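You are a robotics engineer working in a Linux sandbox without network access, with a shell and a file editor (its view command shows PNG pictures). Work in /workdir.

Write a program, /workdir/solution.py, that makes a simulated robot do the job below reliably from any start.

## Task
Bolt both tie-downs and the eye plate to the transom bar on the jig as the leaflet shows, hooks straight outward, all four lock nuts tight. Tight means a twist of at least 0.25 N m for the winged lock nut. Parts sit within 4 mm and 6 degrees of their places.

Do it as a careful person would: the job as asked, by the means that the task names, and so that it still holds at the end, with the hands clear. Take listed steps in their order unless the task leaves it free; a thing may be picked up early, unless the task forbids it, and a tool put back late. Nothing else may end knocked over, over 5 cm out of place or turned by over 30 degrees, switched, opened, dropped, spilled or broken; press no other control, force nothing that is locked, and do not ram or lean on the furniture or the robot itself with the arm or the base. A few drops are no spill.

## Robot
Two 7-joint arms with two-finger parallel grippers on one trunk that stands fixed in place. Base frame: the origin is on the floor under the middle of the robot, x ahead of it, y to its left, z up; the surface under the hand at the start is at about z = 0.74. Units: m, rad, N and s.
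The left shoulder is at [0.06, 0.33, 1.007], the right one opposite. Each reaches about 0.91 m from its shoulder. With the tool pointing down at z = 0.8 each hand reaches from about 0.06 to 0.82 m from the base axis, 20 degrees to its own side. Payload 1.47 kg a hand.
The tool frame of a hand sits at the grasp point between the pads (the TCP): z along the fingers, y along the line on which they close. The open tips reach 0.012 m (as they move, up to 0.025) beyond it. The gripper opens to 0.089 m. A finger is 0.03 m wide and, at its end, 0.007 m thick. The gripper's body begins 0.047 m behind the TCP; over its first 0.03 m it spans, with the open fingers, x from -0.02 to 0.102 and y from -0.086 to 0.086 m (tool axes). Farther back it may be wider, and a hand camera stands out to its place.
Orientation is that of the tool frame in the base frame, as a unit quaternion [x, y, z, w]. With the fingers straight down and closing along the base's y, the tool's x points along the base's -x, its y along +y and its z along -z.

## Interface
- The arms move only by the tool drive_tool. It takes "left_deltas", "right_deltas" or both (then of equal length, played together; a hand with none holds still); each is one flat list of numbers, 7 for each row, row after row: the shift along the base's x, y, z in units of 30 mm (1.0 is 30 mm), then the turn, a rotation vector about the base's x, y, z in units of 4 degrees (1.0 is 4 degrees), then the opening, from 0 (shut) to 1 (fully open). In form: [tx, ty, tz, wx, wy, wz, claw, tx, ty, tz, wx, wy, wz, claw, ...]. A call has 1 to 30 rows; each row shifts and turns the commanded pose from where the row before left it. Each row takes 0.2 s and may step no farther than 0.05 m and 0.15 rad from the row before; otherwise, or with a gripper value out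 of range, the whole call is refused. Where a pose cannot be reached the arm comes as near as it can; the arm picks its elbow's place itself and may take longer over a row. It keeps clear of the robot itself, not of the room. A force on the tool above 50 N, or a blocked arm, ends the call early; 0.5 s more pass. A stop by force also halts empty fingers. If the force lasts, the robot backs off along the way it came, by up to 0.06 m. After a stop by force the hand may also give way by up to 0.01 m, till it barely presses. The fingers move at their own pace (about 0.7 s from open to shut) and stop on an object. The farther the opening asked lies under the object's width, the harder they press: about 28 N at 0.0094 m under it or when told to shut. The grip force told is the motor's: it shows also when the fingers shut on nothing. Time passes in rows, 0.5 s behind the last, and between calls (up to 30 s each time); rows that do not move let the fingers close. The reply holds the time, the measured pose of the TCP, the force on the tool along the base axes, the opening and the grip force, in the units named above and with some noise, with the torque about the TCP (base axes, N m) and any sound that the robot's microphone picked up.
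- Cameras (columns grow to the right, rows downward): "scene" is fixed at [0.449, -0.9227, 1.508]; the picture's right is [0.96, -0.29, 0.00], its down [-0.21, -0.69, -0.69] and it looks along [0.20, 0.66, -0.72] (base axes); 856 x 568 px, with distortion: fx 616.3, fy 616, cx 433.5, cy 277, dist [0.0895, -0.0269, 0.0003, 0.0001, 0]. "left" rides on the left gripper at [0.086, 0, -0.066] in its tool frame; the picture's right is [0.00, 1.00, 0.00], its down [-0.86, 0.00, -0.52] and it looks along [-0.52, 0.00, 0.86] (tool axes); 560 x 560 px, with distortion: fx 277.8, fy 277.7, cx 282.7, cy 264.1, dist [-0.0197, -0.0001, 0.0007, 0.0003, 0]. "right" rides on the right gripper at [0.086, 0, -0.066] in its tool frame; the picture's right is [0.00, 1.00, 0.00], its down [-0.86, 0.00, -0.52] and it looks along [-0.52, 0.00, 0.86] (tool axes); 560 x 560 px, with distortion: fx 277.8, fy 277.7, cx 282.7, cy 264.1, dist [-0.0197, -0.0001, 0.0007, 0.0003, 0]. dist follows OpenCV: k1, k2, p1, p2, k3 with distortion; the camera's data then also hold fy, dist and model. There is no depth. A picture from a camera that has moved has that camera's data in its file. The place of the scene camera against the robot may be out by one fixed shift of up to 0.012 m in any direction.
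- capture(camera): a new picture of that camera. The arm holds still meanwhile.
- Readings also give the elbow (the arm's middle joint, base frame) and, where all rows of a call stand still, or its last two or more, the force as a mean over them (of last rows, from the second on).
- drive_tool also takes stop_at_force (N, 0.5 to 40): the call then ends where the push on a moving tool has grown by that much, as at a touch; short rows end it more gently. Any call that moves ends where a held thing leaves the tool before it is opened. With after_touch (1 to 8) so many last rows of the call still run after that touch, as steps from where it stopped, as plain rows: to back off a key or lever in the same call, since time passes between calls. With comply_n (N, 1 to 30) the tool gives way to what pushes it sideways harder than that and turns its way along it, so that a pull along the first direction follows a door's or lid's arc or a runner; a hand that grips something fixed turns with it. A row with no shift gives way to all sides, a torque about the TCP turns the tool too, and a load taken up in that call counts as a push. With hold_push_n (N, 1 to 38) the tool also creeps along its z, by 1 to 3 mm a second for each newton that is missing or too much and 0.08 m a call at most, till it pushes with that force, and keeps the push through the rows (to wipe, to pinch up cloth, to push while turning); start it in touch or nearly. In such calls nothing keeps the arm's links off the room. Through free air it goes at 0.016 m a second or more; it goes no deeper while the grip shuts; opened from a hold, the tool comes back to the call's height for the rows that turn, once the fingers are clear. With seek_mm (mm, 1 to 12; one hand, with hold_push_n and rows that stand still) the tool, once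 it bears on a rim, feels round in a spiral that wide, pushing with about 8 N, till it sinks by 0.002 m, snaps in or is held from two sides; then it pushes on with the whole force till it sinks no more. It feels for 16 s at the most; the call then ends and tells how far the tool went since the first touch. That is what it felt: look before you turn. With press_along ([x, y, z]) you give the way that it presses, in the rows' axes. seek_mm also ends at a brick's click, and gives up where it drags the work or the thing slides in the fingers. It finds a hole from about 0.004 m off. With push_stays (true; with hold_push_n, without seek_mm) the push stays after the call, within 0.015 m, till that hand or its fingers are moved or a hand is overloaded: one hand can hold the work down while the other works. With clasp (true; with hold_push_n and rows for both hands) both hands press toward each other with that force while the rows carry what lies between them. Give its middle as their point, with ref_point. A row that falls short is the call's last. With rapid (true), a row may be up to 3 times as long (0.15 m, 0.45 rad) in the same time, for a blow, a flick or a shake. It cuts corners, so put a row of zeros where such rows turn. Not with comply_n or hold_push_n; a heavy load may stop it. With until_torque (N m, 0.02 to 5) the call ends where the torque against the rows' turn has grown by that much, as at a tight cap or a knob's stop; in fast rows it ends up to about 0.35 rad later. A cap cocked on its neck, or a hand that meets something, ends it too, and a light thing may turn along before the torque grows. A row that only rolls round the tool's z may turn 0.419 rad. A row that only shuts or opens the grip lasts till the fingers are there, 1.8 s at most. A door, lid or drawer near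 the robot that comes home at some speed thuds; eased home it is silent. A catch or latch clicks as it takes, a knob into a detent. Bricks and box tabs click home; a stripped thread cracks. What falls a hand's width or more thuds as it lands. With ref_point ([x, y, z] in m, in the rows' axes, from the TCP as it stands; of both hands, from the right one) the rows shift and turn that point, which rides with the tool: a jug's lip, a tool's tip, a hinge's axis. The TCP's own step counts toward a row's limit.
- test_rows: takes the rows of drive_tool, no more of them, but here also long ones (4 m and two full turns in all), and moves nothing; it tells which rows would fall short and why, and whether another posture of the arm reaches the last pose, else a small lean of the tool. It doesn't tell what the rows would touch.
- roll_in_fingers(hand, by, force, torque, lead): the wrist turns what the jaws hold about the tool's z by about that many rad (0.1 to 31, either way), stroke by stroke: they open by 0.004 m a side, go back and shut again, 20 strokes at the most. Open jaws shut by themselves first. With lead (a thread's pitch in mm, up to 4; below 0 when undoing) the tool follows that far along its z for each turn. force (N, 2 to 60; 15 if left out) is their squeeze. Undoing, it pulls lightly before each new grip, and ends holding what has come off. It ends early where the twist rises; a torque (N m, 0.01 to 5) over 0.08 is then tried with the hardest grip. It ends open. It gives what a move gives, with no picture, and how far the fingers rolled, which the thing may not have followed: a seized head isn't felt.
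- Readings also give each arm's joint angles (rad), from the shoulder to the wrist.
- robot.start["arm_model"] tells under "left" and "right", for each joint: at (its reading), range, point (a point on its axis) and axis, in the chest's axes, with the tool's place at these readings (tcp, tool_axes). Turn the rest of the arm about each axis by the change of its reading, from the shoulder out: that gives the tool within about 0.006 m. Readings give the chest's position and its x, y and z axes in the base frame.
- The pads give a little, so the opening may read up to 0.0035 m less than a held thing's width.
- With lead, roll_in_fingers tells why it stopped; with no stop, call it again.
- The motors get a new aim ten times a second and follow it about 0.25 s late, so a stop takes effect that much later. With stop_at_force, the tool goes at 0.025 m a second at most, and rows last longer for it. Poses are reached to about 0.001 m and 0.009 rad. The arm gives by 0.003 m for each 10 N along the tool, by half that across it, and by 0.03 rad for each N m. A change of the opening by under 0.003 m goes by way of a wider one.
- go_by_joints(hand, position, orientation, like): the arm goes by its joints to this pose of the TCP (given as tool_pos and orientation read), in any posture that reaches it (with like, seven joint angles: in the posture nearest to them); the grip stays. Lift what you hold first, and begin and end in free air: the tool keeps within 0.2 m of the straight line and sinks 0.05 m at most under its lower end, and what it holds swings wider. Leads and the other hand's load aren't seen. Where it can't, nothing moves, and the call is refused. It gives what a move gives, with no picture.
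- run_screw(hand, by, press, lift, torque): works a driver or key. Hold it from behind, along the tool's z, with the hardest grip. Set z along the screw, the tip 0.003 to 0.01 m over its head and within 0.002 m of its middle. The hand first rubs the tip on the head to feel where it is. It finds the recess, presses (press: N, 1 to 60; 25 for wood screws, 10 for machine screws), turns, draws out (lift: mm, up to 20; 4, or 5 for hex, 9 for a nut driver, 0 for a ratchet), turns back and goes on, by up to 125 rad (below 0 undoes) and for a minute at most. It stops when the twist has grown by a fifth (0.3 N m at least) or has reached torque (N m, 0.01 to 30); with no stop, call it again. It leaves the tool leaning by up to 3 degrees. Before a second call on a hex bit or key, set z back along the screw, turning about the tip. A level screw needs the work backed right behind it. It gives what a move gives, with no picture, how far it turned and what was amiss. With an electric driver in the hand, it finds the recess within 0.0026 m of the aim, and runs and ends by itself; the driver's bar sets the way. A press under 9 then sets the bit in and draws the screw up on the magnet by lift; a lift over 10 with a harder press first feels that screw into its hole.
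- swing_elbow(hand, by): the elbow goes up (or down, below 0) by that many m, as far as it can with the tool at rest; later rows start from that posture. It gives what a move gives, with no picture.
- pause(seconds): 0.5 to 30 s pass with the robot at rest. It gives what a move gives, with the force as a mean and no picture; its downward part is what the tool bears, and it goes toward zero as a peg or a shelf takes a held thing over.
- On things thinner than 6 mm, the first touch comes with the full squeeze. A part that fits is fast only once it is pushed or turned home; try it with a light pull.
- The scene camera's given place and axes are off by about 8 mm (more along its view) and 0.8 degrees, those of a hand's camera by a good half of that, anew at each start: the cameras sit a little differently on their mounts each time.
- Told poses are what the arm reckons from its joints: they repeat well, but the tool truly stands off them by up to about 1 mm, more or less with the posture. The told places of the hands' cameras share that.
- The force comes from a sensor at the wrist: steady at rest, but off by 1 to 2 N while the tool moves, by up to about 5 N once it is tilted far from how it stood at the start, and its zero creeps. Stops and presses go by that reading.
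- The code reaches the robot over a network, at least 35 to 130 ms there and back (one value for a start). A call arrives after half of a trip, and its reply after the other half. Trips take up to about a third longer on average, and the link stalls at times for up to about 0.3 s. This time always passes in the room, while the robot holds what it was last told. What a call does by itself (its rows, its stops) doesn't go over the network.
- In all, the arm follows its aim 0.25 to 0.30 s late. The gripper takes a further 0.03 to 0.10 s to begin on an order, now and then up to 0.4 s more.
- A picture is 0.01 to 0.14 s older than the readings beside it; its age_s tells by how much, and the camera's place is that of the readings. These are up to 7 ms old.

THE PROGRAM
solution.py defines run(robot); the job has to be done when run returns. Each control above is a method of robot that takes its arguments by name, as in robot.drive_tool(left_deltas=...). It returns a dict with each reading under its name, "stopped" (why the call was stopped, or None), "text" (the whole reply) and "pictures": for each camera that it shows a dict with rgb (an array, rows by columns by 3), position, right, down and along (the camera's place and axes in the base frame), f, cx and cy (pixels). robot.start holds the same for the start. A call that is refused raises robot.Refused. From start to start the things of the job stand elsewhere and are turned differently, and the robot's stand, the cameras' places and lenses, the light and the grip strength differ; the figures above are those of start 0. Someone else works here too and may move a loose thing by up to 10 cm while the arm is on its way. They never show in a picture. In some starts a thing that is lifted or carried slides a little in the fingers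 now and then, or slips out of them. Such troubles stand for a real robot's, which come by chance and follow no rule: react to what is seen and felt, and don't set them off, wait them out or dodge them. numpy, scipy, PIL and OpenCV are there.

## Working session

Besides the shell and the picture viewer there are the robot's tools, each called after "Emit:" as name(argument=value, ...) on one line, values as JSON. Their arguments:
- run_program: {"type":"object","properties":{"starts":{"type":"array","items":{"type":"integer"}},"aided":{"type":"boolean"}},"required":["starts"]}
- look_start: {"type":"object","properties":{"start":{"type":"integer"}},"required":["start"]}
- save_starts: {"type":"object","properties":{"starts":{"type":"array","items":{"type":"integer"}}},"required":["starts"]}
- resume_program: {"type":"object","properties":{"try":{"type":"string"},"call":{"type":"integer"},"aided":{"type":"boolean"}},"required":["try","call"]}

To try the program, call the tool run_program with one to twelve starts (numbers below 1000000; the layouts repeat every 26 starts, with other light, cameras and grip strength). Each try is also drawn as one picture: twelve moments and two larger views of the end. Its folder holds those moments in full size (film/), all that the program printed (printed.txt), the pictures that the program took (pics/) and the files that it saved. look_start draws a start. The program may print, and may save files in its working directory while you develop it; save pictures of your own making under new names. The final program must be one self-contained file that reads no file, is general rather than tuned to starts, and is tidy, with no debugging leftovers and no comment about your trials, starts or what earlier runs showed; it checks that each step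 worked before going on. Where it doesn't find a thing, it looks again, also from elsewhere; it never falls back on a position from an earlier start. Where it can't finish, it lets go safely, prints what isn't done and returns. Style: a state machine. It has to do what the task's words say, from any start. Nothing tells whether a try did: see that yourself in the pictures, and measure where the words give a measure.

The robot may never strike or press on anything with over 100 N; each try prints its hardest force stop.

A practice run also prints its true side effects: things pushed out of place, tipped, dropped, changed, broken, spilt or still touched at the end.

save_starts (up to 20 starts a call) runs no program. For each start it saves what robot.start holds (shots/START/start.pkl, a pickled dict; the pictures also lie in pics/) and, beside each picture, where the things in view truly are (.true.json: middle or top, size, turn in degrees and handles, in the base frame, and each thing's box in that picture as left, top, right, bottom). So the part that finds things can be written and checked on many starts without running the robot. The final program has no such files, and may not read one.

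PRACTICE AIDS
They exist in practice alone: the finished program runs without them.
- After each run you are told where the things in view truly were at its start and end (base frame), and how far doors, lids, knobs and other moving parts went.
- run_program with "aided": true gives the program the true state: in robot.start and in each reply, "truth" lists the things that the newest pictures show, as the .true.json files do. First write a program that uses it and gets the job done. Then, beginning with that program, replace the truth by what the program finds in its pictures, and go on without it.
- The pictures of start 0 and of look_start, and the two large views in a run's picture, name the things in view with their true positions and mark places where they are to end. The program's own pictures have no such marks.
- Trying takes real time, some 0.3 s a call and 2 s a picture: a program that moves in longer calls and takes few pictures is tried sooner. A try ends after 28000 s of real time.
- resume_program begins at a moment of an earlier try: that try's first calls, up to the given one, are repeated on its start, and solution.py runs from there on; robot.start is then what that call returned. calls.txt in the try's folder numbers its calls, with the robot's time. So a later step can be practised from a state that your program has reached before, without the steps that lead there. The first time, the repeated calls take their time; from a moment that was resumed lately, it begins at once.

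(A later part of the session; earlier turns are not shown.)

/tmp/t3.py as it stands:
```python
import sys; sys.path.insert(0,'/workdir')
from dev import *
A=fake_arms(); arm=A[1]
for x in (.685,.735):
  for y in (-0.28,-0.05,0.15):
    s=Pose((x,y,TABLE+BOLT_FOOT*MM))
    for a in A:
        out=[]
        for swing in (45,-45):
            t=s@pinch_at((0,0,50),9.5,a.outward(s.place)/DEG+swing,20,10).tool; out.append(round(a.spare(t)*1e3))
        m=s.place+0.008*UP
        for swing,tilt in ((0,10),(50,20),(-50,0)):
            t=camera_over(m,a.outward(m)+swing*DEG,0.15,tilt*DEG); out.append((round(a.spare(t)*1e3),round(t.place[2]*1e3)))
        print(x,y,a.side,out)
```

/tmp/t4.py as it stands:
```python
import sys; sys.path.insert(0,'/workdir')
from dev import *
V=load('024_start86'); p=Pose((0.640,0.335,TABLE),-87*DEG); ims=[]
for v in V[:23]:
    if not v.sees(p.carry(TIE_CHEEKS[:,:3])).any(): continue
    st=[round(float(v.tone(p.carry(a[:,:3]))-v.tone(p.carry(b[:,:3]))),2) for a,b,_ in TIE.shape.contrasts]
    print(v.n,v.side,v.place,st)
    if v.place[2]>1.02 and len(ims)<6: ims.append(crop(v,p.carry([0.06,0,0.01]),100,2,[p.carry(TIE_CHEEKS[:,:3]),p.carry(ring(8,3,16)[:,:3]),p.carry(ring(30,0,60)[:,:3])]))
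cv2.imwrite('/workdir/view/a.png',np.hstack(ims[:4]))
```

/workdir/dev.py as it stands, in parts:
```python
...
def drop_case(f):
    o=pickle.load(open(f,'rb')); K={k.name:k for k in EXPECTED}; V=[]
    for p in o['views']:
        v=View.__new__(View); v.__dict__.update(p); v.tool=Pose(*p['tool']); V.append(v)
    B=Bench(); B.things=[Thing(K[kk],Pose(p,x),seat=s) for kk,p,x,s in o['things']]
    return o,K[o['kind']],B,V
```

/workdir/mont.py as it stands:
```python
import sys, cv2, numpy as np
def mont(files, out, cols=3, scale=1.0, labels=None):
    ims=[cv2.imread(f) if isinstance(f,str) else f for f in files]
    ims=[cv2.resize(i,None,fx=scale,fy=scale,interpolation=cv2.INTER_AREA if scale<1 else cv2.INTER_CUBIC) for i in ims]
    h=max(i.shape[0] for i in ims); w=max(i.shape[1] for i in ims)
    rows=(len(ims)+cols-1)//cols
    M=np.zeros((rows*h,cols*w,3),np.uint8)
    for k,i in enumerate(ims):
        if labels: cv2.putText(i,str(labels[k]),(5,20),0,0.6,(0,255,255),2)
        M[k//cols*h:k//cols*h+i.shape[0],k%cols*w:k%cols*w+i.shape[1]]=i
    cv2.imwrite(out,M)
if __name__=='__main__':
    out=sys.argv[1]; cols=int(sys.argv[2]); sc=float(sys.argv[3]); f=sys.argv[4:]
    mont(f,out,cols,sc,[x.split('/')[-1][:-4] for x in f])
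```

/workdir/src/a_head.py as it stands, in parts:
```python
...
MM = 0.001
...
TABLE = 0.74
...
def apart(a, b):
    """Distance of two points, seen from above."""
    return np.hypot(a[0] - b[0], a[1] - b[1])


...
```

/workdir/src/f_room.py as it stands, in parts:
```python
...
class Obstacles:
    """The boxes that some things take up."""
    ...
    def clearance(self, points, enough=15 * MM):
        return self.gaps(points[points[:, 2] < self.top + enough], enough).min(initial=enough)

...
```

```bash
cd /workdir; cat build.py ed.py; cat dev.py; cat t2.py; cat x13.py; cat x12.py; ls drops
```

```text
"""build.py [exp.py] [run call]  -> dev solution.py ;  build.py final"""
import sys,glob,pickle,base64,re
a=sys.argv[1:]
src=''.join(open(f).read().rstrip()+'\n\n\n' for f in sorted(glob.glob('/workdir/src/[a-z]_*.py')))
if a==['final']:
    src='\n'.join(l for l in src.split('\n') if not l.endswith('#D')).rstrip()+'\n'
else:
    exp=open(a.pop(0)).read() if a and a[0].endswith('.py') else 'def main(job): job.run()\n'
    res=None
    if a:
        d=glob.glob(f'/workdir/runs/{a[0]}*')[0]; S=[s for s in pickle.load(open(d+'/states.pkl','rb')) if s[0]==int(a[1])]
        s=S[int(a[2]) if len(a)>2 else -1]; print('resume',d,s[:2]); res=(s[0],base64.b64encode(s[2]).decode())
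    src+=open('/workdir/src/dbg.py').read()+f'\nRESUME={res!r}\n'+exp+'\ndef run(robot): dev_run(robot,main)\n'
compile(src,'solution.py','exec'); open('/workdir/solution.py','w').write(src)
def sub(f,a,b):
    f='/workdir/src/'+[x for x in __import__('os').listdir('/workdir/src') if x.startswith(f) and x.endswith('.py')][0] if '/' not in f else f
    s=open(f).read(); assert s.count(a)==1,(f,s.count(a),a); open(f,'w').write(s.replace(a,b))
def between(f,a,z,b):
    "replace from a up to (not including) z"
    f='/workdir/src/'+[x for x in __import__('os').listdir('/workdir/src') if x.startswith(f) and x.endswith('.py')][0]
    s=open(f).read(); assert s.count(a)==1,(f,s.count(a),a); i=s.index(a); j=s.index(z,i+len(a)) if z else len(s); open(f,'w').write(s[:i]+b+s[j:])
import glob, pickle, json, sys, time, os
def dbg(*a,**k): pass
TAG=['']
for f in sorted(glob.glob('/workdir/src/[a-z]_*.py')): exec(compile(open(f).read(),f,'exec'))
from mont import mont
np.set_printoptions(precision=4,suppress=True,linewidth=170)
def load(run):
    if isinstance(run,int): run=glob.glob(f'/workdir/runs/{run:03d}_*')[0]
    elif not run.startswith('/') and not run.startswith('runs'): run=sorted(glob.glob('/workdir/runs/'+run+'*'))[0]
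    V=[]
    for p in pickle.load(open(run+'/pics.pkl','rb')):
        v=View.__new__(View); v.__dict__.update(p); v.rgb=cv2.imdecode(p['rgb'],1); v.told=Pose(p['told_place'],p['told_axes']); v.tool=Pose(p['tool'],p['tool_axes']); v.remount(p['mount']); v.n=len(V); V.append(v)
    return V
def bgr(v): return v.rgb[...,::-1].copy()
def truth(i):
    T={}
    for c in ['scene','left','right']:
        for t in json.load(open(f'/workdir/shots/{i%26}/pics/000_{c}.true.json'))['things']: T[(t['name'],tuple(t['centre']))]=t
    return list(T.values())
def survey(i,tags=('survey',)):
    M=pickle.load(open('/workdir/mounts.pkl','rb'))[i]
    V=[v for v in load(glob.glob(f'/workdir/runs/00[789]_start{i}')[0]) if v.tag in tags]
    for v in V: v.remount(M[v.side])
    return V
def ortho(v,c,yaw,L,W,res,z):
    u,w=np.meshgrid((np.arange(int(L/res))-int(L/res)/2)*res,(np.arange(int(W/res))-int(W/res)/2)*res)
    P=at_height(c,z)+u[...,None]*unit(yaw)-w[...,None]*unit(yaw+np.pi/2)
    return cv2.remap(bgr(v),v.project(P).astype(np.float32),None,cv2.INTER_CUBIC)
def grid(im,res,step=0.01):
    h,w=im.shape[:2]; im=im.copy()
    for k in range(-30,31):
        x=int(round(w/2+k*step/res)); y=int(round(h/2+k*step/res)); l=12 if k%5==0 else 5
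        cv2.line(im,(x,0),(x,l),(0,0,255),1); cv2.line(im,(0,y),(l,y),(0,0,255),1)
    return im
def pz(p): return f'({p.place[0]*1e3:.1f} {p.place[1]*1e3:.1f} {p.place[2]*1e3:.1f} y{p.yaw/DEG:.1f} t{np.arccos(min(1,abs(p.axes[2,2])))/DEG:.1f})'
def crop(v,c,half=60,scale=4,marks=()):
    u=v.project(np.asarray(c,float)); x0,y0=np.round(u).astype(int)-half
    im=cv2.resize(cv2.getRectSubPix(bgr(v),(2*half+1,2*half+1),(float(x0+half),float(y0+half))),None,fx=scale,fy=scale,interpolation=cv2.INTER_CUBIC)
    for P,col in zip(marks,[(0,0,255),(0,255,0),(255,255,0),(255,0,255)]):
        for q in v.project(P): cv2.circle(im,tuple(np.round(((q-[x0,y0])+0.5)*scale-0.5).astype(int)),1,col,-1)
    return im
class FakeLink:
    def __init__(s,i=0): s.now=pickle.load(open(f'/workdir/shots/{i}/start.pkl','rb'))
def bench(i):
    B=Bench(); K={k.name:k for k in EXPECTED}
    for n,p,y in pickle.load(open('/workdir/benches.pkl','rb'))[i]: B.add(Thing(K[n],Pose(p,y)))
    return B
def fake_arms(): L=FakeLink(); return [Arm(L,'left'),Arm(L,'right')]
def tr(v,name,near):
    T=[t for t in (v.truth or []) if name in t['name']]
    return min(T,key=lambda t:np.linalg.norm(np.array(t['centre'])-near)) if T else None
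def chart(B,extra=(),label='',k=600):
    im=np.full((int(.62*k),int(1.5*k),3),255,np.uint8); px=lambda P:np.int32(np.c_[(0.7-P[:,1])*k,(1.04-P[:,0])*k]*16)
    for t,col in [(t,(0,0,0)) for t in B.things]+[(t,(0,0,255)) for t in extra]:
        for lo,hi in t.kind.blocks: cv2.polylines(im,[px(t.pose.carry([(lo[0],lo[1],0),(hi[0],lo[1],0),(hi[0],hi[1],0),(lo[0],hi[1],0)]))],True,col,1,cv2.LINE_AA,4)
    for s in(-1,1): cv2.circle(im,tuple(px(np.array([[.06,.33*s]]))[0]),int(.716*k*16),(0,180,0),1,cv2.LINE_AA,4)
    cv2.putText(im,label,(5,20),0,.7,(255,0,0),2); return im
def surveys():
    "(name, layout, overview views) of all runs that have a survey"
    for i in range(26): yield f'007_{i}',i,lambda i=i:survey(i)
    seen=set()
    for d in sorted(glob.glob('/workdir/runs/0[12][0-9]_start*'),reverse=True):
        n=int(d.split('start')[1])
        if n<26 or n in seen or int(d.split('/')[-1][:3])<16 or not os.path.exists(d+'/log.txt') or open(d+'/log.txt').read().count('] mount')<2: continue
        seen.add(n)
        def get(d=d):
            import re
            M=[np.array(re.sub(r'[\[\]]',' ',l.split('mount')[1]).split()[:6],float)*np.r_[[MM]*3,[DEG]*3] for l in open(d+'/log.txt') if '] mount' in l][:2]
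            V=[v for v in load(d)[:13] if v.place[2]>1.1]
            for v in V: v.remount(M[v.side=='right'])
            return V
        yield d.split('/')[-1],n%26,get
def drop_case(f):
    o=pickle.load(open(f,'rb')); K={k.name:k for k in EXPECTED}; V=[]
    for p in o['views']:
        v=View.__new__(View); v.__dict__.update(p); v.tool=Pose(*p['tool']); V.append(v)
    B=Bench(); B.things=[Thing(K[kk],Pose(p,x),seat=s) for kk,p,x,s in o['things']]
    return o,K[o['kind']],B,V
from dev import *
import multiprocessing as mp
KS=[globals()[k] for k in sys.argv[1:] if not k.isdigit()]; I=[int(k) for k in sys.argv[1:] if k.isdigit()] or range(26)
def d(p): return f'{p.arm.side[0]}{"D" if p.grasp.drags else "W" if abs(p.grasp.width-.042)<1e-4 else ""}{np.arccos(min(1,-p.grasp.lifted.tool.axes[2,2]))/DEG:.0f}'+(f'/{np.arcsin(abs(p.grasp.tool.axes[2,1]))/DEG:.0f}' if p.grasp.flush else '')+f':{p.cost:.0f}'
def job(i):
    B=bench(i); P=Planner(fake_arms(),B); s=f'{i:2d}'; t0=time.time(); B.spots
    for K in LEAFLET_ORDER:
        if K in KS: s+=' | '+K.name[:3]
        while B.waiting(K):
            t=B.waiting(K)[0]
            if K in KS:
                p=P.next_step(K)
                if p.thing is None: s+=' --'
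                else:
                    t=p.thing; s+=' '+('' if t.kind is K else '['+t.kind.name[:3]+']')+d(p)
                    if p.seat is None: t.pose=p.goal; t.shifts+=1; s+='>'; continue
            t.seat=B.seat_for(t); t.pose=B.seat_pose(K,t.seat)
    return s.replace('> ','>')+f' {time.time()-t0:.0f}s'
with mp.Pool(2) as p: print('\n'.join(p.map(job,I,1)))
# drop dataset: small parts are let go on their way to the seat
import random
DROP=[None]; REC=[]
_follow=Arm.follow
def follow(self,poses,**o):
    if DROP[0] and len(poses)>6:
        DROP[0]=None; k=random.randrange(1,len(poses)-3)
        rows=[]; aim=self.aim
        if k>24: _follow(self,poses[:k-20]); poses=poses[k-20:]; k=20; aim=self.aim
        op=self.opening; self.opening=self.width+0.012
        for n,p in enumerate(poses[:k+3]):
            rows+=[*(p.place-aim.place)/0.03,*rotvec(p.axes@aim.axes.T)/(4*DEG),(op if n<k else self.opening)/FULL_OPENING]; aim=p
        self.link.call('drive_tool',**{self.side+'_deltas':[float(v) for v in rows]}); self.aim=self.pose
        raise Trouble('dropped')
    return _follow(self,poses,**o)
Arm.follow=follow
def main(job):
    global LEAFLET_ORDER
    key=int(job.arms[0].pose.place[2]*1e4); random.seed(key)
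    job.survey(); job.search(); B=job.bench
    late=B.jig.pose.place[1]>-0.09 and B.jig.pose.place[0]<0.71
    ALL=LEAFLET_ORDER
    if late:
        LEAFLET_ORDER=ALL[:5]; fin=Job.finish; Job.finish=lambda s:State.DONE; job.state=State.CHOOSE; job.run(); Job.finish=fin
    for K in ((NUT,GOLD) if late else (BOLT,NUT,WIDE,GOLD,EYE)):
        LEAFLET_ORDER=(K,)
        for n in range(len(B.waiting(K))):
            job.reviewed=True; job.state=job.choose()
            if job.state is not State.APPROACH: break
            t=job.thing
            try:
                if job.approach() is not State.PICK: raise Trouble('x')
                nxt=job.pick(); DROP[0]=True; getattr(job,nxt.name.lower())()
            except Trouble as e:
                arm=job.arm; DROP[0]=None
                if str(e)=='dropped' or 'slipped' in str(e):
                    at=arm.pose@job.held; job.held=None; t.pose=Pose((0,0,-1)); arm.grip(FULL_OPENING); arm.move(arm.aim+0.04*UP)
                    m=at_height(at.place,TABLE); out=arm.outward(m); TAG[0]=f'drop {len(REC)}'; seen=[]
                    for sw,ti,d in ((0,31,.28),(60,10,.24),(0,10,.24),(-60,10,.24),(0,50,.24)):
                        job.look(arm,camera_over(m,out+sw*DEG,d,ti*DEG)); seen+=[x for x in job.link.truth if NAMES[K][0] in x['name']]
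                    REC.append((K.name,at.place,at.axes,seen,[(x.kind.name,x.pose.place,x.pose.axes,x.seat) for x in B.things if x is not t]))
                    pickle.dump(REC,open('drops.pkl','wb')); TAG[0]=''
                    if K in (WIDE,GOLD) and n%2==0:
                        t.pose=at; job.state=State.LOCATE; job.setbacks=0; srch=Job.search
                        for _ in range(12):
                            if job.state not in (State.LOCATE,State.CHOOSE,State.APPROACH,State.PICK,State.RECOVER,State.ALIGN,State.INSERT): break
                            job.reviewed=True; TAG[0]='again '+job.state.name
                            if job.state is State.CHOOSE:
                                job.plan=job.planner.easiest(t,B.besides(t)); job.state=State.APPROACH
                                if job.plan.thing is None: break
                                dbg('----- again',K.name,job.plan.seat,pz(job.plan.grasp.tool),job.plan.cost); continue
                            try: job.state=getattr(job,job.state.name.lower())()
                            except Trouble as e2: job.state=job.setback(e2,State.RECOVER)
                        dbg('again ended',K.name,job.state.name,show=True)
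                        if job.held: job.arm.grip(FULL_OPENING)
                        if t not in B.things: B.things.append(t)
                else: dbg('skip',K.name,e,show=True); arm.move(arm.aim+0.04*UP)
            job.held=None; t.pose=Pose((0,0,-1)); t.seat=B.seat_for(t); t.rack=None
def _skip(self):
    self.thing.pose = Pose(self.fork.foot, self.fork.outward + self.fork.wings); self.thing.seat = self.plan.seat; self.fork=None
    return State.CHOOSE
Job.run_down=_skip
def main(job): job.run()
30.0_wing.pkl
30.1_wing.pkl
30.2_wing.pkl
30.3_wing.pkl
30.4_gold.pkl
30.5_gold.pkl
30.6_gold.pkl
30.7_gold.pkl
31.0_bolt.pkl
31.1_bolt.pkl
31.2_bolt.pkl
31.3_bolt.pkl
31.4_wing.pkl
31.5_wing.pkl
31.6_wing.pkl
31.7_wide.pkl
31.8_wide.pkl
33.0_wing.pkl
33.1_wing.pkl
33.2_wing.pkl
33.3_gold.pkl
33.4_gold.pkl
33.5_gold.pkl
33.6_gold.pkl
34.0_bolt.pkl
34.10_wide.pkl
34.11_wide.pkl
34.12_gold.pkl
34.13_gold.pkl
34.14_gold.pkl
34.15_gold.pkl
34.16_eye.pkl
34.1_bolt.pkl
34.2_bolt.pkl
34.3_bolt.pkl
34.4_wing.pkl
34.5_wing.pkl
34.6_wing.pkl
34.7_wing.pkl
34.8_wide.pkl
34.9_wide.pkl
53.0_wing.pkl
53.1_wing.pkl
53.2_wing.pkl
53.3_wing.pkl
53.4_gold.pkl
53.5_gold.pkl
53.6_gold.pkl
53.7_gold.pkl
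65.0_bolt.pkl
65.10_wide.pkl
65.11_gold.pkl
65.12_gold.pkl
65.1_bolt.pkl
65.2_bolt.pkl
65.3_bolt.pkl
65.4_wing.pkl
65.5_wing.pkl
65.6_wing.pkl
65.7_wing.pkl
65.8_wide.pkl
65.9_wide.pkl
```

```bash
cd /workdir; cat fake.py; cat src/dbg.py; cat t3.py | head -30; cat t4.py | head -30
```

```text
"""offline smoke test of the state machine: fake.py layout [seed]  (seed>0 injects failures)"""
from dev import *
import random, io, contextlib
import dev; dev.checkpoint=lambda *a: None
dev.err=lambda *a: ""
class Refused(Exception): pass
class Robot:
    Refused=Refused
    def __init__(s,i,p):
        s.start=pickle.load(open(f'/workdir/shots/{i}/start.pkl','rb')); s.now=dict(s.start); s.p=p; s.n=0
        s.pose={k:Pose(s.start[k+'_tool_pos'],Rotation.from_quat(s.start[k+'_orientation']).as_matrix()) for k in('left','right')}
        s.cam={k:s.pose[k].inverse@told_pose(s.start['pictures'][k]) for k in s.pose}
    def reply(s,stopped=None):
        s.n+=1; r=dict(s.now); r['stopped']=stopped; r['time_s']=s.n
        for k,p in s.pose.items():
            r[k+'_tool_pos']=p.place.tolist(); r[k+'_orientation']=Rotation.from_matrix(p.axes).as_quat().tolist(); r[k+'_joint angles']=[0,0,1.1*(random.random()<s.p),0,0,0,0]
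            f=s.job.fork; r[k+'_wrist_torque']=(-p.axes[:,2]*(max(0,f.turns-5.8)*8 if f and f.engaged else 0)).tolist()
        s.now=r; return r
    def go_by_joints(s,hand,position,orientation,like): s.pose[hand]=Pose(position,Rotation.from_quat(orientation).as_matrix()); return s.reply()
    def capture(s,camera):
        r=s.reply(); c=s.pose[camera]@s.cam[camera]
        r['pictures']={camera:dict(s.start['pictures'][camera],position=c.place,right=c.axes[:,0],down=c.axes[:,1],along=c.axes[:,2])}; return r
    def drive_tool(s,**a):
        k='left' if 'left_deltas' in a else 'right'; rows=np.reshape(a[k+'_deltas'],(-1,7)); j=s.job; stop=None
        assert 1<=len(rows)<=30 and (rows[:,6]>=0).all() and (rows[:,6]<=1).all()
        ax=s.pose[k].axes
        for r in rows:
            lim=0.419 if np.linalg.norm(np.cross(r[3:6],ax[:,2]))<0.02*np.linalg.norm(r[3:6]) and np.linalg.norm(r[:3])<0.04 else 0.15
            if np.linalg.norm(r[:3])*.03>.05 or np.linalg.norm(r[3:6])*4*DEG>lim: print('ROW TOO LONG',j.state,r); raise Refused('row')
            ax=turn(r[3:6]*4*DEG)@ax
        if j.state is State.THREAD and rows[0,2]>0 and 'stop_at_force' in a and random.random()>3*s.p: rows=rows[:0]; stop='pull'
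        elif random.random()<s.p/4: rows=rows[:len(rows)//2]; stop=random.choice(['force','a thing has left the tool' if j.held else 'blocked'])
        for r in rows: s.pose[k]=Pose(s.pose[k].place+r[:3]*.03,turn(r[3:6]*4*DEG)@s.pose[k].axes)
        w=a[k+'_deltas'][-1]*FULL_OPENING
        if (j.held or j.state is State.PICK) and j.arm.side==k and not (stop and 'left' in stop): w=max(w,j.plan.grasp.width-MM)
        s.now[k+'_grip_width']=w
        return s.reply(stop)
def trial(i,seed):
    random.seed(seed); R=Robot(i,0.03*(seed>0)); j=R.job=Job(Link(R)); B=j.bench; true=bench(i); seen=set()
    dev.solve_mount=lambda v,m:(np.zeros(6),500)
    def stock(views):
        if not B.things: B.things+=true.things
        for t in true.things:
            if t not in B.things: t.rack=None; t.pose=Pose((0.55,-0.45,TABLE)); B.things.append(t)
    B.take_stock=stock; B.review=lambda v:None
    pin=B.pinpoint
    def pinpoint(view,edges,pose,freedom,landmarks=()):
        if (j.state,j.kind) not in seen: seen.add((j.state,j.kind)); pin(view,edges,pose,freedom,landmarks)
        return pose,(0.9 if random.random()>(20 if j.state in(State.CHECK,State.CHECK_BOLT) else 2)*R.p*(seed%2)+R.p else random.choice([0.1,0.4]))
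    B.pinpoint=pinpoint
    fa=B.find_again
    def again(t,views,m,r):
        if 'fa' not in seen: seen.add('fa'); p,k=t.pose,t.rack; fa(t,views,m,r); t.pose,t.rack=p,k
        if j.state is State.CHECK or apart(t.pose.place,B.jig.pose.place)<0.2 and not t.rack: return False
        t.pose=t.rack.pose@t.nook if t.rack else Pose(at_height(t.pose.place,TABLE),t.pose.yaw); return True
    B.find_again=again
    t0=time.time(); j.run(); print('== layout',i,'seed',seed,'calls',R.n,'setbacks',j.setbacks,round(time.time()-t0),'s')
if __name__=='__main__':
    for seed in map(int,sys.argv[2:] or [0]): trial(int(sys.argv[1]),seed)


# ======================= dev harness
import pickle, time, io, base64, traceback
np.set_printoptions(precision=2,suppress=True,linewidth=200)
PICS=[]; STATES=[]; TAG=['']; CALLS=[0]; T0=time.time(); LINK=[None]; LOG=[]
def dbg(*a,show=False):
    s=f'[{CALLS[0]} {LINK[0].now["time_s"]:.0f}s] '+' '.join(f'{x:.2f}' if isinstance(x,(float,np.floating)) else str(x) for x in a)
    LOG.append(s)
    if show: print(s)
def pz(p): return f'({p.place[0]*1e3:.1f} {p.place[1]*1e3:.1f} {p.place[2]*1e3:.1f} y{p.yaw/DEG:.1f} t{np.arccos(min(1,abs(p.axes[2,2])))/DEG:.1f})'
def tru(name='',near=None):
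    T=[t for t in (LINK[0].truth or []) if name in t['name']]
    if near is not None: T=sorted(T,key=lambda t:np.linalg.norm(np.array(t['centre'])-near))[:1]
    return [(t['centre'],t['yaw'],t['tilt'],t.get('foot_top_z')) for t in T]
STOP=[None]
NAMES={BOLT:('bolt',31.5),WIDE:('wide',1),GOLD:('small gold',1),BAR:('bar',19),EYE:('eye',20.5),TIE:('tie-down',31),NUT:('nut',11)}
def err(K,pose,arm=None):
    if not LINK[0].truth: return ''
    if arm: arm.picture()
    c=pose.carry(np.array([90 if K is TIE else 0,0,NAMES[K][1]])*MM); t=tru(NAMES[K][0],c)
    return f'TRUE{np.round((np.array(t[0][0])-c)/MM,1)} y{wrap(t[0][1]*DEG-pose.yaw,np.pi)/DEG:.1f} t{t[0][2]}' if t else 'TRUE?'
_picture=Arm.picture
def _pic(self):
    v=_picture(self); v.side=self.side; v.tag=TAG[0]; v.t=self.link.now['time_s']; v.q=self.reading('joint angles'); v.n=len(PICS)
    PICS.append({k:getattr(v,k) for k in ['lens','dist','width','side','tag','t','q']}|dict(rgb=cv2.imencode('.png',v.rgb)[1],mount=self.mount.copy(),
        told_axes=v.told.axes,told_place=v.told.place,tool=v.tool.place,tool_axes=v.tool.axes,call=CALLS[0],truth=self.link.truth))
    return v
Arm.picture=_pic
_call=Link.call
Link.truth=None
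def _c(self,control,**a):
    CALLS[0]+=1; r=_call(self,control,**a)
    if 'truth' in r: self.truth=r['truth']['things'] if isinstance(r['truth'],dict) else r['truth']
    self.last=r
    if r.get('stopped') and 'as much as was asked' not in r['stopped']: dbg('  stopped:',r['stopped'])
    snd=[l for l in r.get('text','').split('\n') if 'sound' in l.lower() or 'heard' in l.lower()]
    if snd: dbg('  SOUND',snd)
    return r
Link.call=_c
class _P(pickle.Pickler):
    def persistent_id(s,o):
        if isinstance(o,Link): return 'LINK'
        if isinstance(o,Enum): return f'{type(o).__name__}.{o.name}'
        if type(o).__name__=='Grasp':
            for k,K in zip(('BOLT','WIDE','BAR','EYE','TIE','GOLD','NUT'),LEAFLET_ORDER):
                if o in K.grasps: return f'{k}.grasps[{K.grasps.index(o)}]'
        if isinstance(o,type) or type(o).__name__ in('Shape','Kind'):
            for k,v in globals().items():
                if v is o and (not isinstance(o,type) or o.__module__==Arm.__module__): return k
class _U(pickle.Unpickler):
    def persistent_load(s,k): return LINK[0] if k=='LINK' else eval(k,globals())
def dumps(o):
    b=io.BytesIO(); _P(b,protocol=1).dump(o); return b.getvalue()
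def checkpoint(job,label):
    TAG[0]=(job.plan.thing.kind.name+' ' if job.plan.thing else '')+label.lower(); STATES.append((CALLS[0],TAG[0],dumps(job)))
def dev_run(robot,main):
    LINK[0]=link=Link(robot)
    if RESUME: CALLS[0]=RESUME[0]; job=_U(io.BytesIO(base64.b64decode(RESUME[1]))).load()
    else: job=Job(link)
    try: main(job)
    except Exception: print(traceback.format_exc()[-900:])
    finally:
        pickle.dump(PICS,open('pics.pkl','wb')); pickle.dump(STATES,open('states.pkl','wb')); open('log.txt','w').write('\n'.join(LOG)+'\n')
        print('real',round(time.time()-T0),'sim',link.now['time_s'],'calls',CALLS[0],'pics',len(PICS))
from dev import *
i=11
B=bench(i); P=Planner(fake_arms(),B); B.spots
for K in LEAFLET_ORDER[:6]:
    while B.waiting(K):
        t=B.waiting(K)[0]
        if K in (BAR,EYE,TIE,GOLD):
            p=P.next_step(K)
            if p.thing is None: break
            t=p.thing
            if p.seat is None: t.pose=p.goal; t.shifts+=1; continue
        t.seat=B.seat_for(t); t.pose=B.seat_pose(K,t.seat)
cv2.imwrite('view/a.png',chart(B,B.waiting(GOLD),k=900))
t=B.waiting(GOLD)[0]; print(pz(t.pose), B.seat_for(t))
O=Obstacles(B.besides(t))
for arm in P.arms:
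    L=[(strain(arm,t.pose@g.tool,.025),O.taking(arm,g,t.pose),g) for g in t.grasps]
    print(arm.side,[(round(float(a),1),round(b,1),pz(t.pose@g.tool)[-14:]) for a,b,g in L if a<np.inf and b<np.inf][:10], sum(a<np.inf for a,b,g in L))
arm=P.arms[1]
R=[]
for g in t.grasps:
    if strain(arm,t.pose@g.tool,.025)<np.inf:
        h=arm.hull(t.pose@g.tool,g.width+g.room)
        R.append((O.clearance(np.vstack([h,h+.02*UP]))/MM,O.clearance(upward(h))/MM,O.clearance(h)/MM,lean_and_heading((t.pose@g.tool).axes)[1]/DEG,pz(t.pose@g.tool)[-6:]))
for r in sorted(R,reverse=True)[:12]: print(r)
from t5 import *
I=[]
for f,n in (('drops/34.7_wing.pkl',3),('drops/30.0_wing.pkl',2),('drops/65.7_wing.pkl',2)):
    o,kind,B,V=drop_case(f); views=[V[i] for i in(0,1,3,4)]; O=Obstacles(B.things); hull=part_hull(kind)
    edges,axes,_=POST[kind][n]; edges=np.vstack(edges); laid=hull@axes.T; posture=Pose(-at_height(laid.mean(0),laid[:,2].min()),axes)
    flat=carried(posture,edges); flat[:,2]=np.round(flat[:,2]/(3*MM))*3*MM
    S=sweep(views,Shape([flat],2*np.pi,0),o['centre'],.03,TABLE+np.arange(-6,13,3)*MM,4,None)
    print([(pz(p),round(s,2)) for p,s in S]); p=S[0][0]@posture
    p,sup=fit(views,edges,p,[3*MM]*3+[8*DEG]*3); print(pz(p),np.arccos(p.axes[2,2])/DEG,sup,(p.carry(hull)[:,2].min()-TABLE)/MM)
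    I+=[crop(v,o['centre'],33,4,[p.carry(edges[:,:3])]) for v in V]
mont(I,'view/a.png',5)
```

```bash
cd /workdir; cat x14.py; ls runs | tail -30; grep -h "trial\|flat" runs/027_*/log.txt | head -30
```

```text
# flat pinch variants
import random
def main(job):
    key=int(job.arms[0].pose.place[2]*1e4); random.seed(key)
    job.survey(); job.search(); B=job.bench
    for K in (GOLD,WIDE):
        job.plan=job.planner.next_step(K); t=job.thing; arm=job.arm
        job.approach(); job.pick()
        O=Obstacles(B.besides(t)); S=B.spots
        g=O.gaps(S+0.005*UP,0.09); d=np.hypot(*(S-arm.shoulder).T[:2]); spot=S[np.argmax(g-np.abs(d-0.56)*0.4)]
        job.plan.goal=Pose(spot,(arm.pose@job.held).yaw); job.plan.seat=None; job.set_down()
        combos=list(product((0,8,20,35),(0,1.5,4),('direct','staged','light'))); random.shuffle(combos)
        for tilt,press,how in combos[:18]:
            W=2*K.blocks[0][1,0]/0.9
            try:
                t.pose=Pose(t.pose.place,arm.outward(t.pose.place)); gr=job.plan.grasp=pinch_flat(W/MM,0,tilt,room=7)
                if job.approach() is not State.PICK:
                    if not job.look_around(): break
                    t.pose=Pose(t.pose.place,arm.outward(t.pose.place)); job.approach()
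                tool=t.pose@gr.tool
                if not lower(arm,tool,5,4*MM): arm.move(arm.aim-gr.sink*UP,step=.5*MM,stop_at_force=3)
                if press: arm.move(arm.aim-press*MM*UP,rest=1)
                f0=arm.reading('ft_force')[2]; z0=(arm.pose.place-tool.place)[2]/MM; ws=[]
                for w in dict(direct=[-5.5],staged=[1.5,-2,-5.5],light=[.5,-3])[how]:
                    arm.grip(W+w*MM); ws.append(round((arm.width-W)/MM,1))
                f1=arm.reading('ft_force')[2]; gf=arm.reading('grip_force'); ok=arm.width>W-2*MM
                if random.random()<.3: TAG[0]=f'gripped {ok} {tilt}'; arm.picture(); TAG[0]=''
                arm.move(arm.aim+0.03*UP,step=0.005); ok2=arm.width>W-2*MM
                arm.move(arm.aim+0.05*UP,arm.aim+0.05*UP+[0,.06,0],arm.aim+0.05*UP-[0,.06,0],arm.aim,step=.04); ok3=arm.width>W-2*MM
                dbg('TRIAL',K.name[:4],tilt,press,how,int(ok),int(ok2),int(ok3),ws,z0,f0,f1,gf)
                arm.move(tool+1.5*MM*UP,step=.01,rest=1)
            except Trouble as e:
                dbg('TRIAL',K.name[:4],tilt,press,how,0,0,0,e)
            try: arm.grip(W+8*MM); arm.move(arm.aim+0.03*UP)
            except Trouble: arm.grip(W+8*MM); arm.move(arm.aim+0.03*UP)
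        t.seat=B.seat_for(t)
024_start58
024_start59
024_start65
024_start73
024_start78
024_start86
024_start87
024_start88
025_start53
025_start54
025_start56
025_start57
025_start58
025_start59
025_start65
025_start73
025_start78
025_start86
025_start87
025_start88
026_start30
026_start31
026_start33
026_start34
026_start53
026_start65
027_start10
027_start2
027_start20
027_start22
```

```bash
cd /workdir; grep -h "TRIAL" runs/027_*/log.txt | grep -v "TRIAL [a-z]* 0 " | cut -d' ' -f4- | sort -k4,4 -k2,2n -k3,3n | awk '{print}' | cut -c1-70 | grep light | head -50
```

```text
gold 8 0 light 0 0 0 [np.float64(0.8), np.float64(-2.4)] -1.36 0.10 2.
gold 8 0 light 1 1 1 [np.float64(-0.1), np.float64(-0.8)] -1.16 0.40 -
gold 8 0 light 1 1 1 [np.float64(0.8), np.float64(-0.7)] -1.06 -0.10 0
wide 8 0 light 1 1 1 [np.float64(0.3), np.float64(-1.6)] -1.20 1.20 3.
wide 8 0 light 1 1 1 [np.float64(0.6), np.float64(-1.7)] -1.40 0.30 2.
gold 8 1.50 light 1 1 1 [np.float64(-0.1), np.float64(-0.8)] -1.26 2.0
gold 8 1.50 light 1 1 1 [np.float64(0.1), np.float64(-0.7)] -1.16 1.70
gold 8 1.50 light 1 1 1 [np.float64(0.4), np.float64(-0.8)] -1.26 3.90
wide 8 1.50 light 0 0 0 the part has slipped out of the fingers
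wide 8 1.50 light 1 1 1 [np.float64(1.3), np.float64(-1.7)] -1.30 2.80
gold 8 4 light 0 0 0 the part has slipped out of the fingers
gold 8 4 light 1 1 1 [np.float64(-0.4), np.float64(-0.8)] -0.26 6.50 6
wide 8 4 light 1 1 1 [np.float64(-0.4), np.float64(-1.6)] -2.00 6.30 7
gold 20 0 light 1 1 1 [np.float64(0.4), np.float64(-0.7)] -1.15 -0.20 
gold 20 0 light 1 1 1 [np.float64(0.4), np.float64(-0.8)] -1.25 0.20 0
gold 20 0 light 1 1 1 [np.float64(0.8), np.float64(-0.8)] -1.35 -0.10 
wide 20 0 light 1 1 1 [np.float64(0.3), np.float64(-1.6)] -1.60 -0.20 
wide 20 0 light 1 1 1 [np.float64(0.8), np.float64(-1.6)] -0.00 -0.50 
gold 20 1.50 light 1 1 1 [np.float64(-0.1), np.float64(-0.8)] -1.65 3.
gold 20 1.50 light 1 1 1 [np.float64(-0.8), np.float64(-0.8)] -1.45 1.
gold 20 1.50 light 1 1 1 [np.float64(0.4), np.float64(-0.8)] -0.25 1.6
wide 20 1.50 light 1 1 1 [np.float64(0.0), np.float64(-1.6)] -0.20 1.8
wide 20 1.50 light 1 1 1 [np.float64(1.2), np.float64(-1.6)] -1.80 2.1
gold 20 4 light 1 1 1 [np.float64(0.1), np.float64(-0.7)] -1.05 6.00 5
gold 20 4 light 1 1 1 [np.float64(1.2), np.float64(-0.8)] -1.65 6.40 6
wide 20 4 light 1 1 1 [np.float64(-0.9), np.float64(-1.7)] -1.40 7.30 
wide 20 4 light 1 1 1 [np.float64(0.1), np.float64(-1.6)] -1.80 5.90 6
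wide 20 4 light 1 1 1 [np.float64(0.4), np.float64(-1.6)] -0.40 5.80 7
wide 20 4 light 1 1 1 [np.float64(0.8), np.float64(-1.2)] -1.60 7.40 9
wide 35 0 light 1 1 1 [np.float64(0.6), np.float64(-1.7)] -1.42 0.10 0
gold 35 1.50 light 1 1 1 [np.float64(-0.7), np.float64(-0.7)] -1.22 1.
gold 35 1.50 light 1 1 1 [np.float64(0.8), np.float64(-0.8)] 0.08 2.10
wide 35 1.50 light 0 0 0 the part has slipped out of the fingers
wide 35 1.50 light 0 0 0 the part has slipped out of the fingers
wide 35 1.50 light 1 1 1 [np.float64(-0.4), np.float64(-1.2)] -0.42 2.
gold 35 4 light 1 1 1 [np.float64(-0.8), np.float64(-0.8)] -1.22 6.50 
gold 35 4 light 1 1 1 [np.float64(0.4), np.float64(-0.3)] -1.62 6.90 6
wide 35 4 light 0 0 0 the part has slipped out of the fingers
wide 35 4 light 1 1 1 [np.float64(-0.6), np.float64(-1.7)] -1.42 7.00 
```

```bash
cd /workdir; export OMP_NUM_THREADS=1; cat > t.py <<'E'
from dev import *
for k in ('bolt','wing','wide','gold','eye'):
    S=[]
    for f in sorted(glob.glob(f'drops/*{k}*')):
        o,kind,B,V=drop_case(f); c=np.array(o['centre']); 
        g=[(Obstacles([t]).clearance(c[None],.2),t.kind.name) for t in B.things]; g,n=min(g)
        S.append(f'{o["name"][:5]} t{o["tilt"]:.0f} z{(c[2]-TABLE)/MM:.0f} d{apart(c,o["at"])/MM:.0f} {n.replace("rack of ","r")[:5]}{g/MM:.0f}')
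    print(k,' | '.join(S))
E
python3 t.py; cat lab.py | head -30
```

```text
bolt 31.0 t99 z12 d49 jig7 | 31.1 t82 z11 d52 bolt 28 | 31.2 t0 z37 d0 bolt 27 | 31.3 t93 z6 d43 rgold35 | 34.0 t93 z6 d48 jig28 | 34.1 t0 z37 d33 bolt 27 | 34.2 t104 z12 d50 bolt 11 | 34.3 t93 z6 d43 jig16 | 65.0 t0 z31 d111 bolt 30 | 65.1 t84 z10 d46 rgold15 | 65.2 t0 z37 d1 bolt 27 | 65.3 t94 z16 d81 bolt 6
wing 30.0 t123 z10 d78 bar59 | 30.1 t0 z10 d16 wing 19 | 30.2 t0 z10 d32 jig21 | 30.3 t0 z10 d1 bar42 | 31.4 t0 z12 d2 jig39 | 31.5 t90 z12 d140 rgold6 | 31.6 t0 z12 d66 tie-d39 | 33.0 t90 z10 d55 wing 5 | 33.1 t0 z10 d36 tie-d98 | 33.2 t0 z10 d7 rgold50 | 34.4 t0 z12 d29 rgold44 | 34.5 t90 z12 d103 rgold17 | 34.6 t90 z10 d42 rgold57 | 34.7 t180 z10 d37 jig29 | 53.0 t0 z10 d42 tie-d50 | 53.1 t123 z10 d20 bar23 | 53.2 t0 z10 d15 bolt 41 | 53.3 t0 z10 d3 bar94 | 65.4 t0 z12 d77 eye p82 | 65.5 t90 z10 d33 rgold17 | 65.6 t90 z12 d128 rgold21 | 65.7 t123 z10 d61 rgold51
wide 31.7 t18 z6 d43 jig12 | 31.8 t158 z7 d83 jig8 | 34.10 t0 z1 d105 jig27 | 34.11 t0 z20 d110 rwide-3 | 34.8 t23 z7 d16 jig5 | 34.9 t0 z20 d2 rwide-5 | 65.10 t0 z20 d37 rwide-4 | 65.8 t180 z1 d91 tie-d24 | 65.9 t0 z1 d92 rwide33
gold 30.4 t180 z1 d64 rgold31 | 30.5 t180 z1 d19 rgold23 | 30.6 t0 z1 d26 jig27 | 30.7 t180 z12 d69 bolt 2 | 33.3 t0 z1 d109 jig47 | 33.4 t0 z1 d34 jig28 | 33.5 t0 z20 d92 rgold-4 | 33.6 t0 z64 d36 bolt-4 | 34.12 t0 z20 d26 rgold-5 | 34.13 t0 z20 d34 jig1 | 34.14 t0 z20 d90 rgold-4 | 34.15 t0 z20 d65 rgold-3 | 53.4 t0 z1 d64 bolt 25 | 53.5 t0 z1 d60 rgold38 | 53.6 t5 z2 d77 rgold16 | 53.7 t0 z20 d34 rgold-4 | 65.11 t0 z20 d35 rgold-3 | 65.12 t0 z1 d70 rgold27
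eye 34.16 t27 z45 d77 tie-d43
from dev import *
NL={'30.0':(608,-252,123),'30.1':(580,-175,0),'30.2':(635,96,0),'30.3':(619,-163,0),'31.4':('px',165,150,0),'31.5':('px',245,265,90),'31.6':('px',225,197,0),'33.0':(607,-226,90),'33.1':(609,-446,0),'33.2':(580,-343,0),
'34.4':('px',195,160,0),'34.5':('px',233,233,90),'34.6':(604,-371,90),'34.7':(679,-312,180),'53.0':(674,-340,0),'53.1':(641,-225,123),'53.2':(579,-26,0),'53.3':(803,-275,0),'65.4':('px',262,145,0),'65.5':(656,-300,90),'65.6':('px',185,280,90),'65.7':(563,-267,123)}
out=[]
for d in sorted(glob.glob('runs/026*')):
    R=pickle.load(open(d+'/drops.pkl','rb')); V=load(d); prev=[]
    for n,(k,at,ax,seen,things) in enumerate(R):
        name=f'{d[-2:]}.{n}'; W=[v for v in V if v.tag==f'drop {n}']
        if k=='wing nut':
            l=NL[name]; c=W[2].on_level([np.array(l[1:3])/1.05+[130,120]],.752)[0] if l[0]=='px' else np.array([l[0],l[1],750])*MM; tilt=l[-1]; yaw=None
        else:
            U={tuple(np.round(s['centre'],3)):s for s in seen}; known=[p for kk,p,a,s in things if kk==k]+[p for kk,p in prev if kk==k]
            s=sorted([s for c,s in U.items() if all(apart(c,p)>0.006 for p in known)],key=lambda s:apart(s['centre'],at))[0]; c=np.array(s['centre']); tilt=s['tilt']; yaw=s['yaw']
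        out.append(dict(name=name,kind=k,at=at,centre=c,tilt=tilt,yaw=yaw,prev=list(prev),things=[t for t in things if t[1][2]>0],views=[{a:b for a,b in v.__dict__.items() if a not in('told','tool','truth')}|dict(tool=(v.tool.place,v.tool.axes)) for v in W]))
        prev.append((k,c))
os.makedirs('drops',exist_ok=True)
for o in out: pickle.dump(o,open(f'drops/{o["name"]}_{o["kind"].split()[0]}.pkl','wb'))
```

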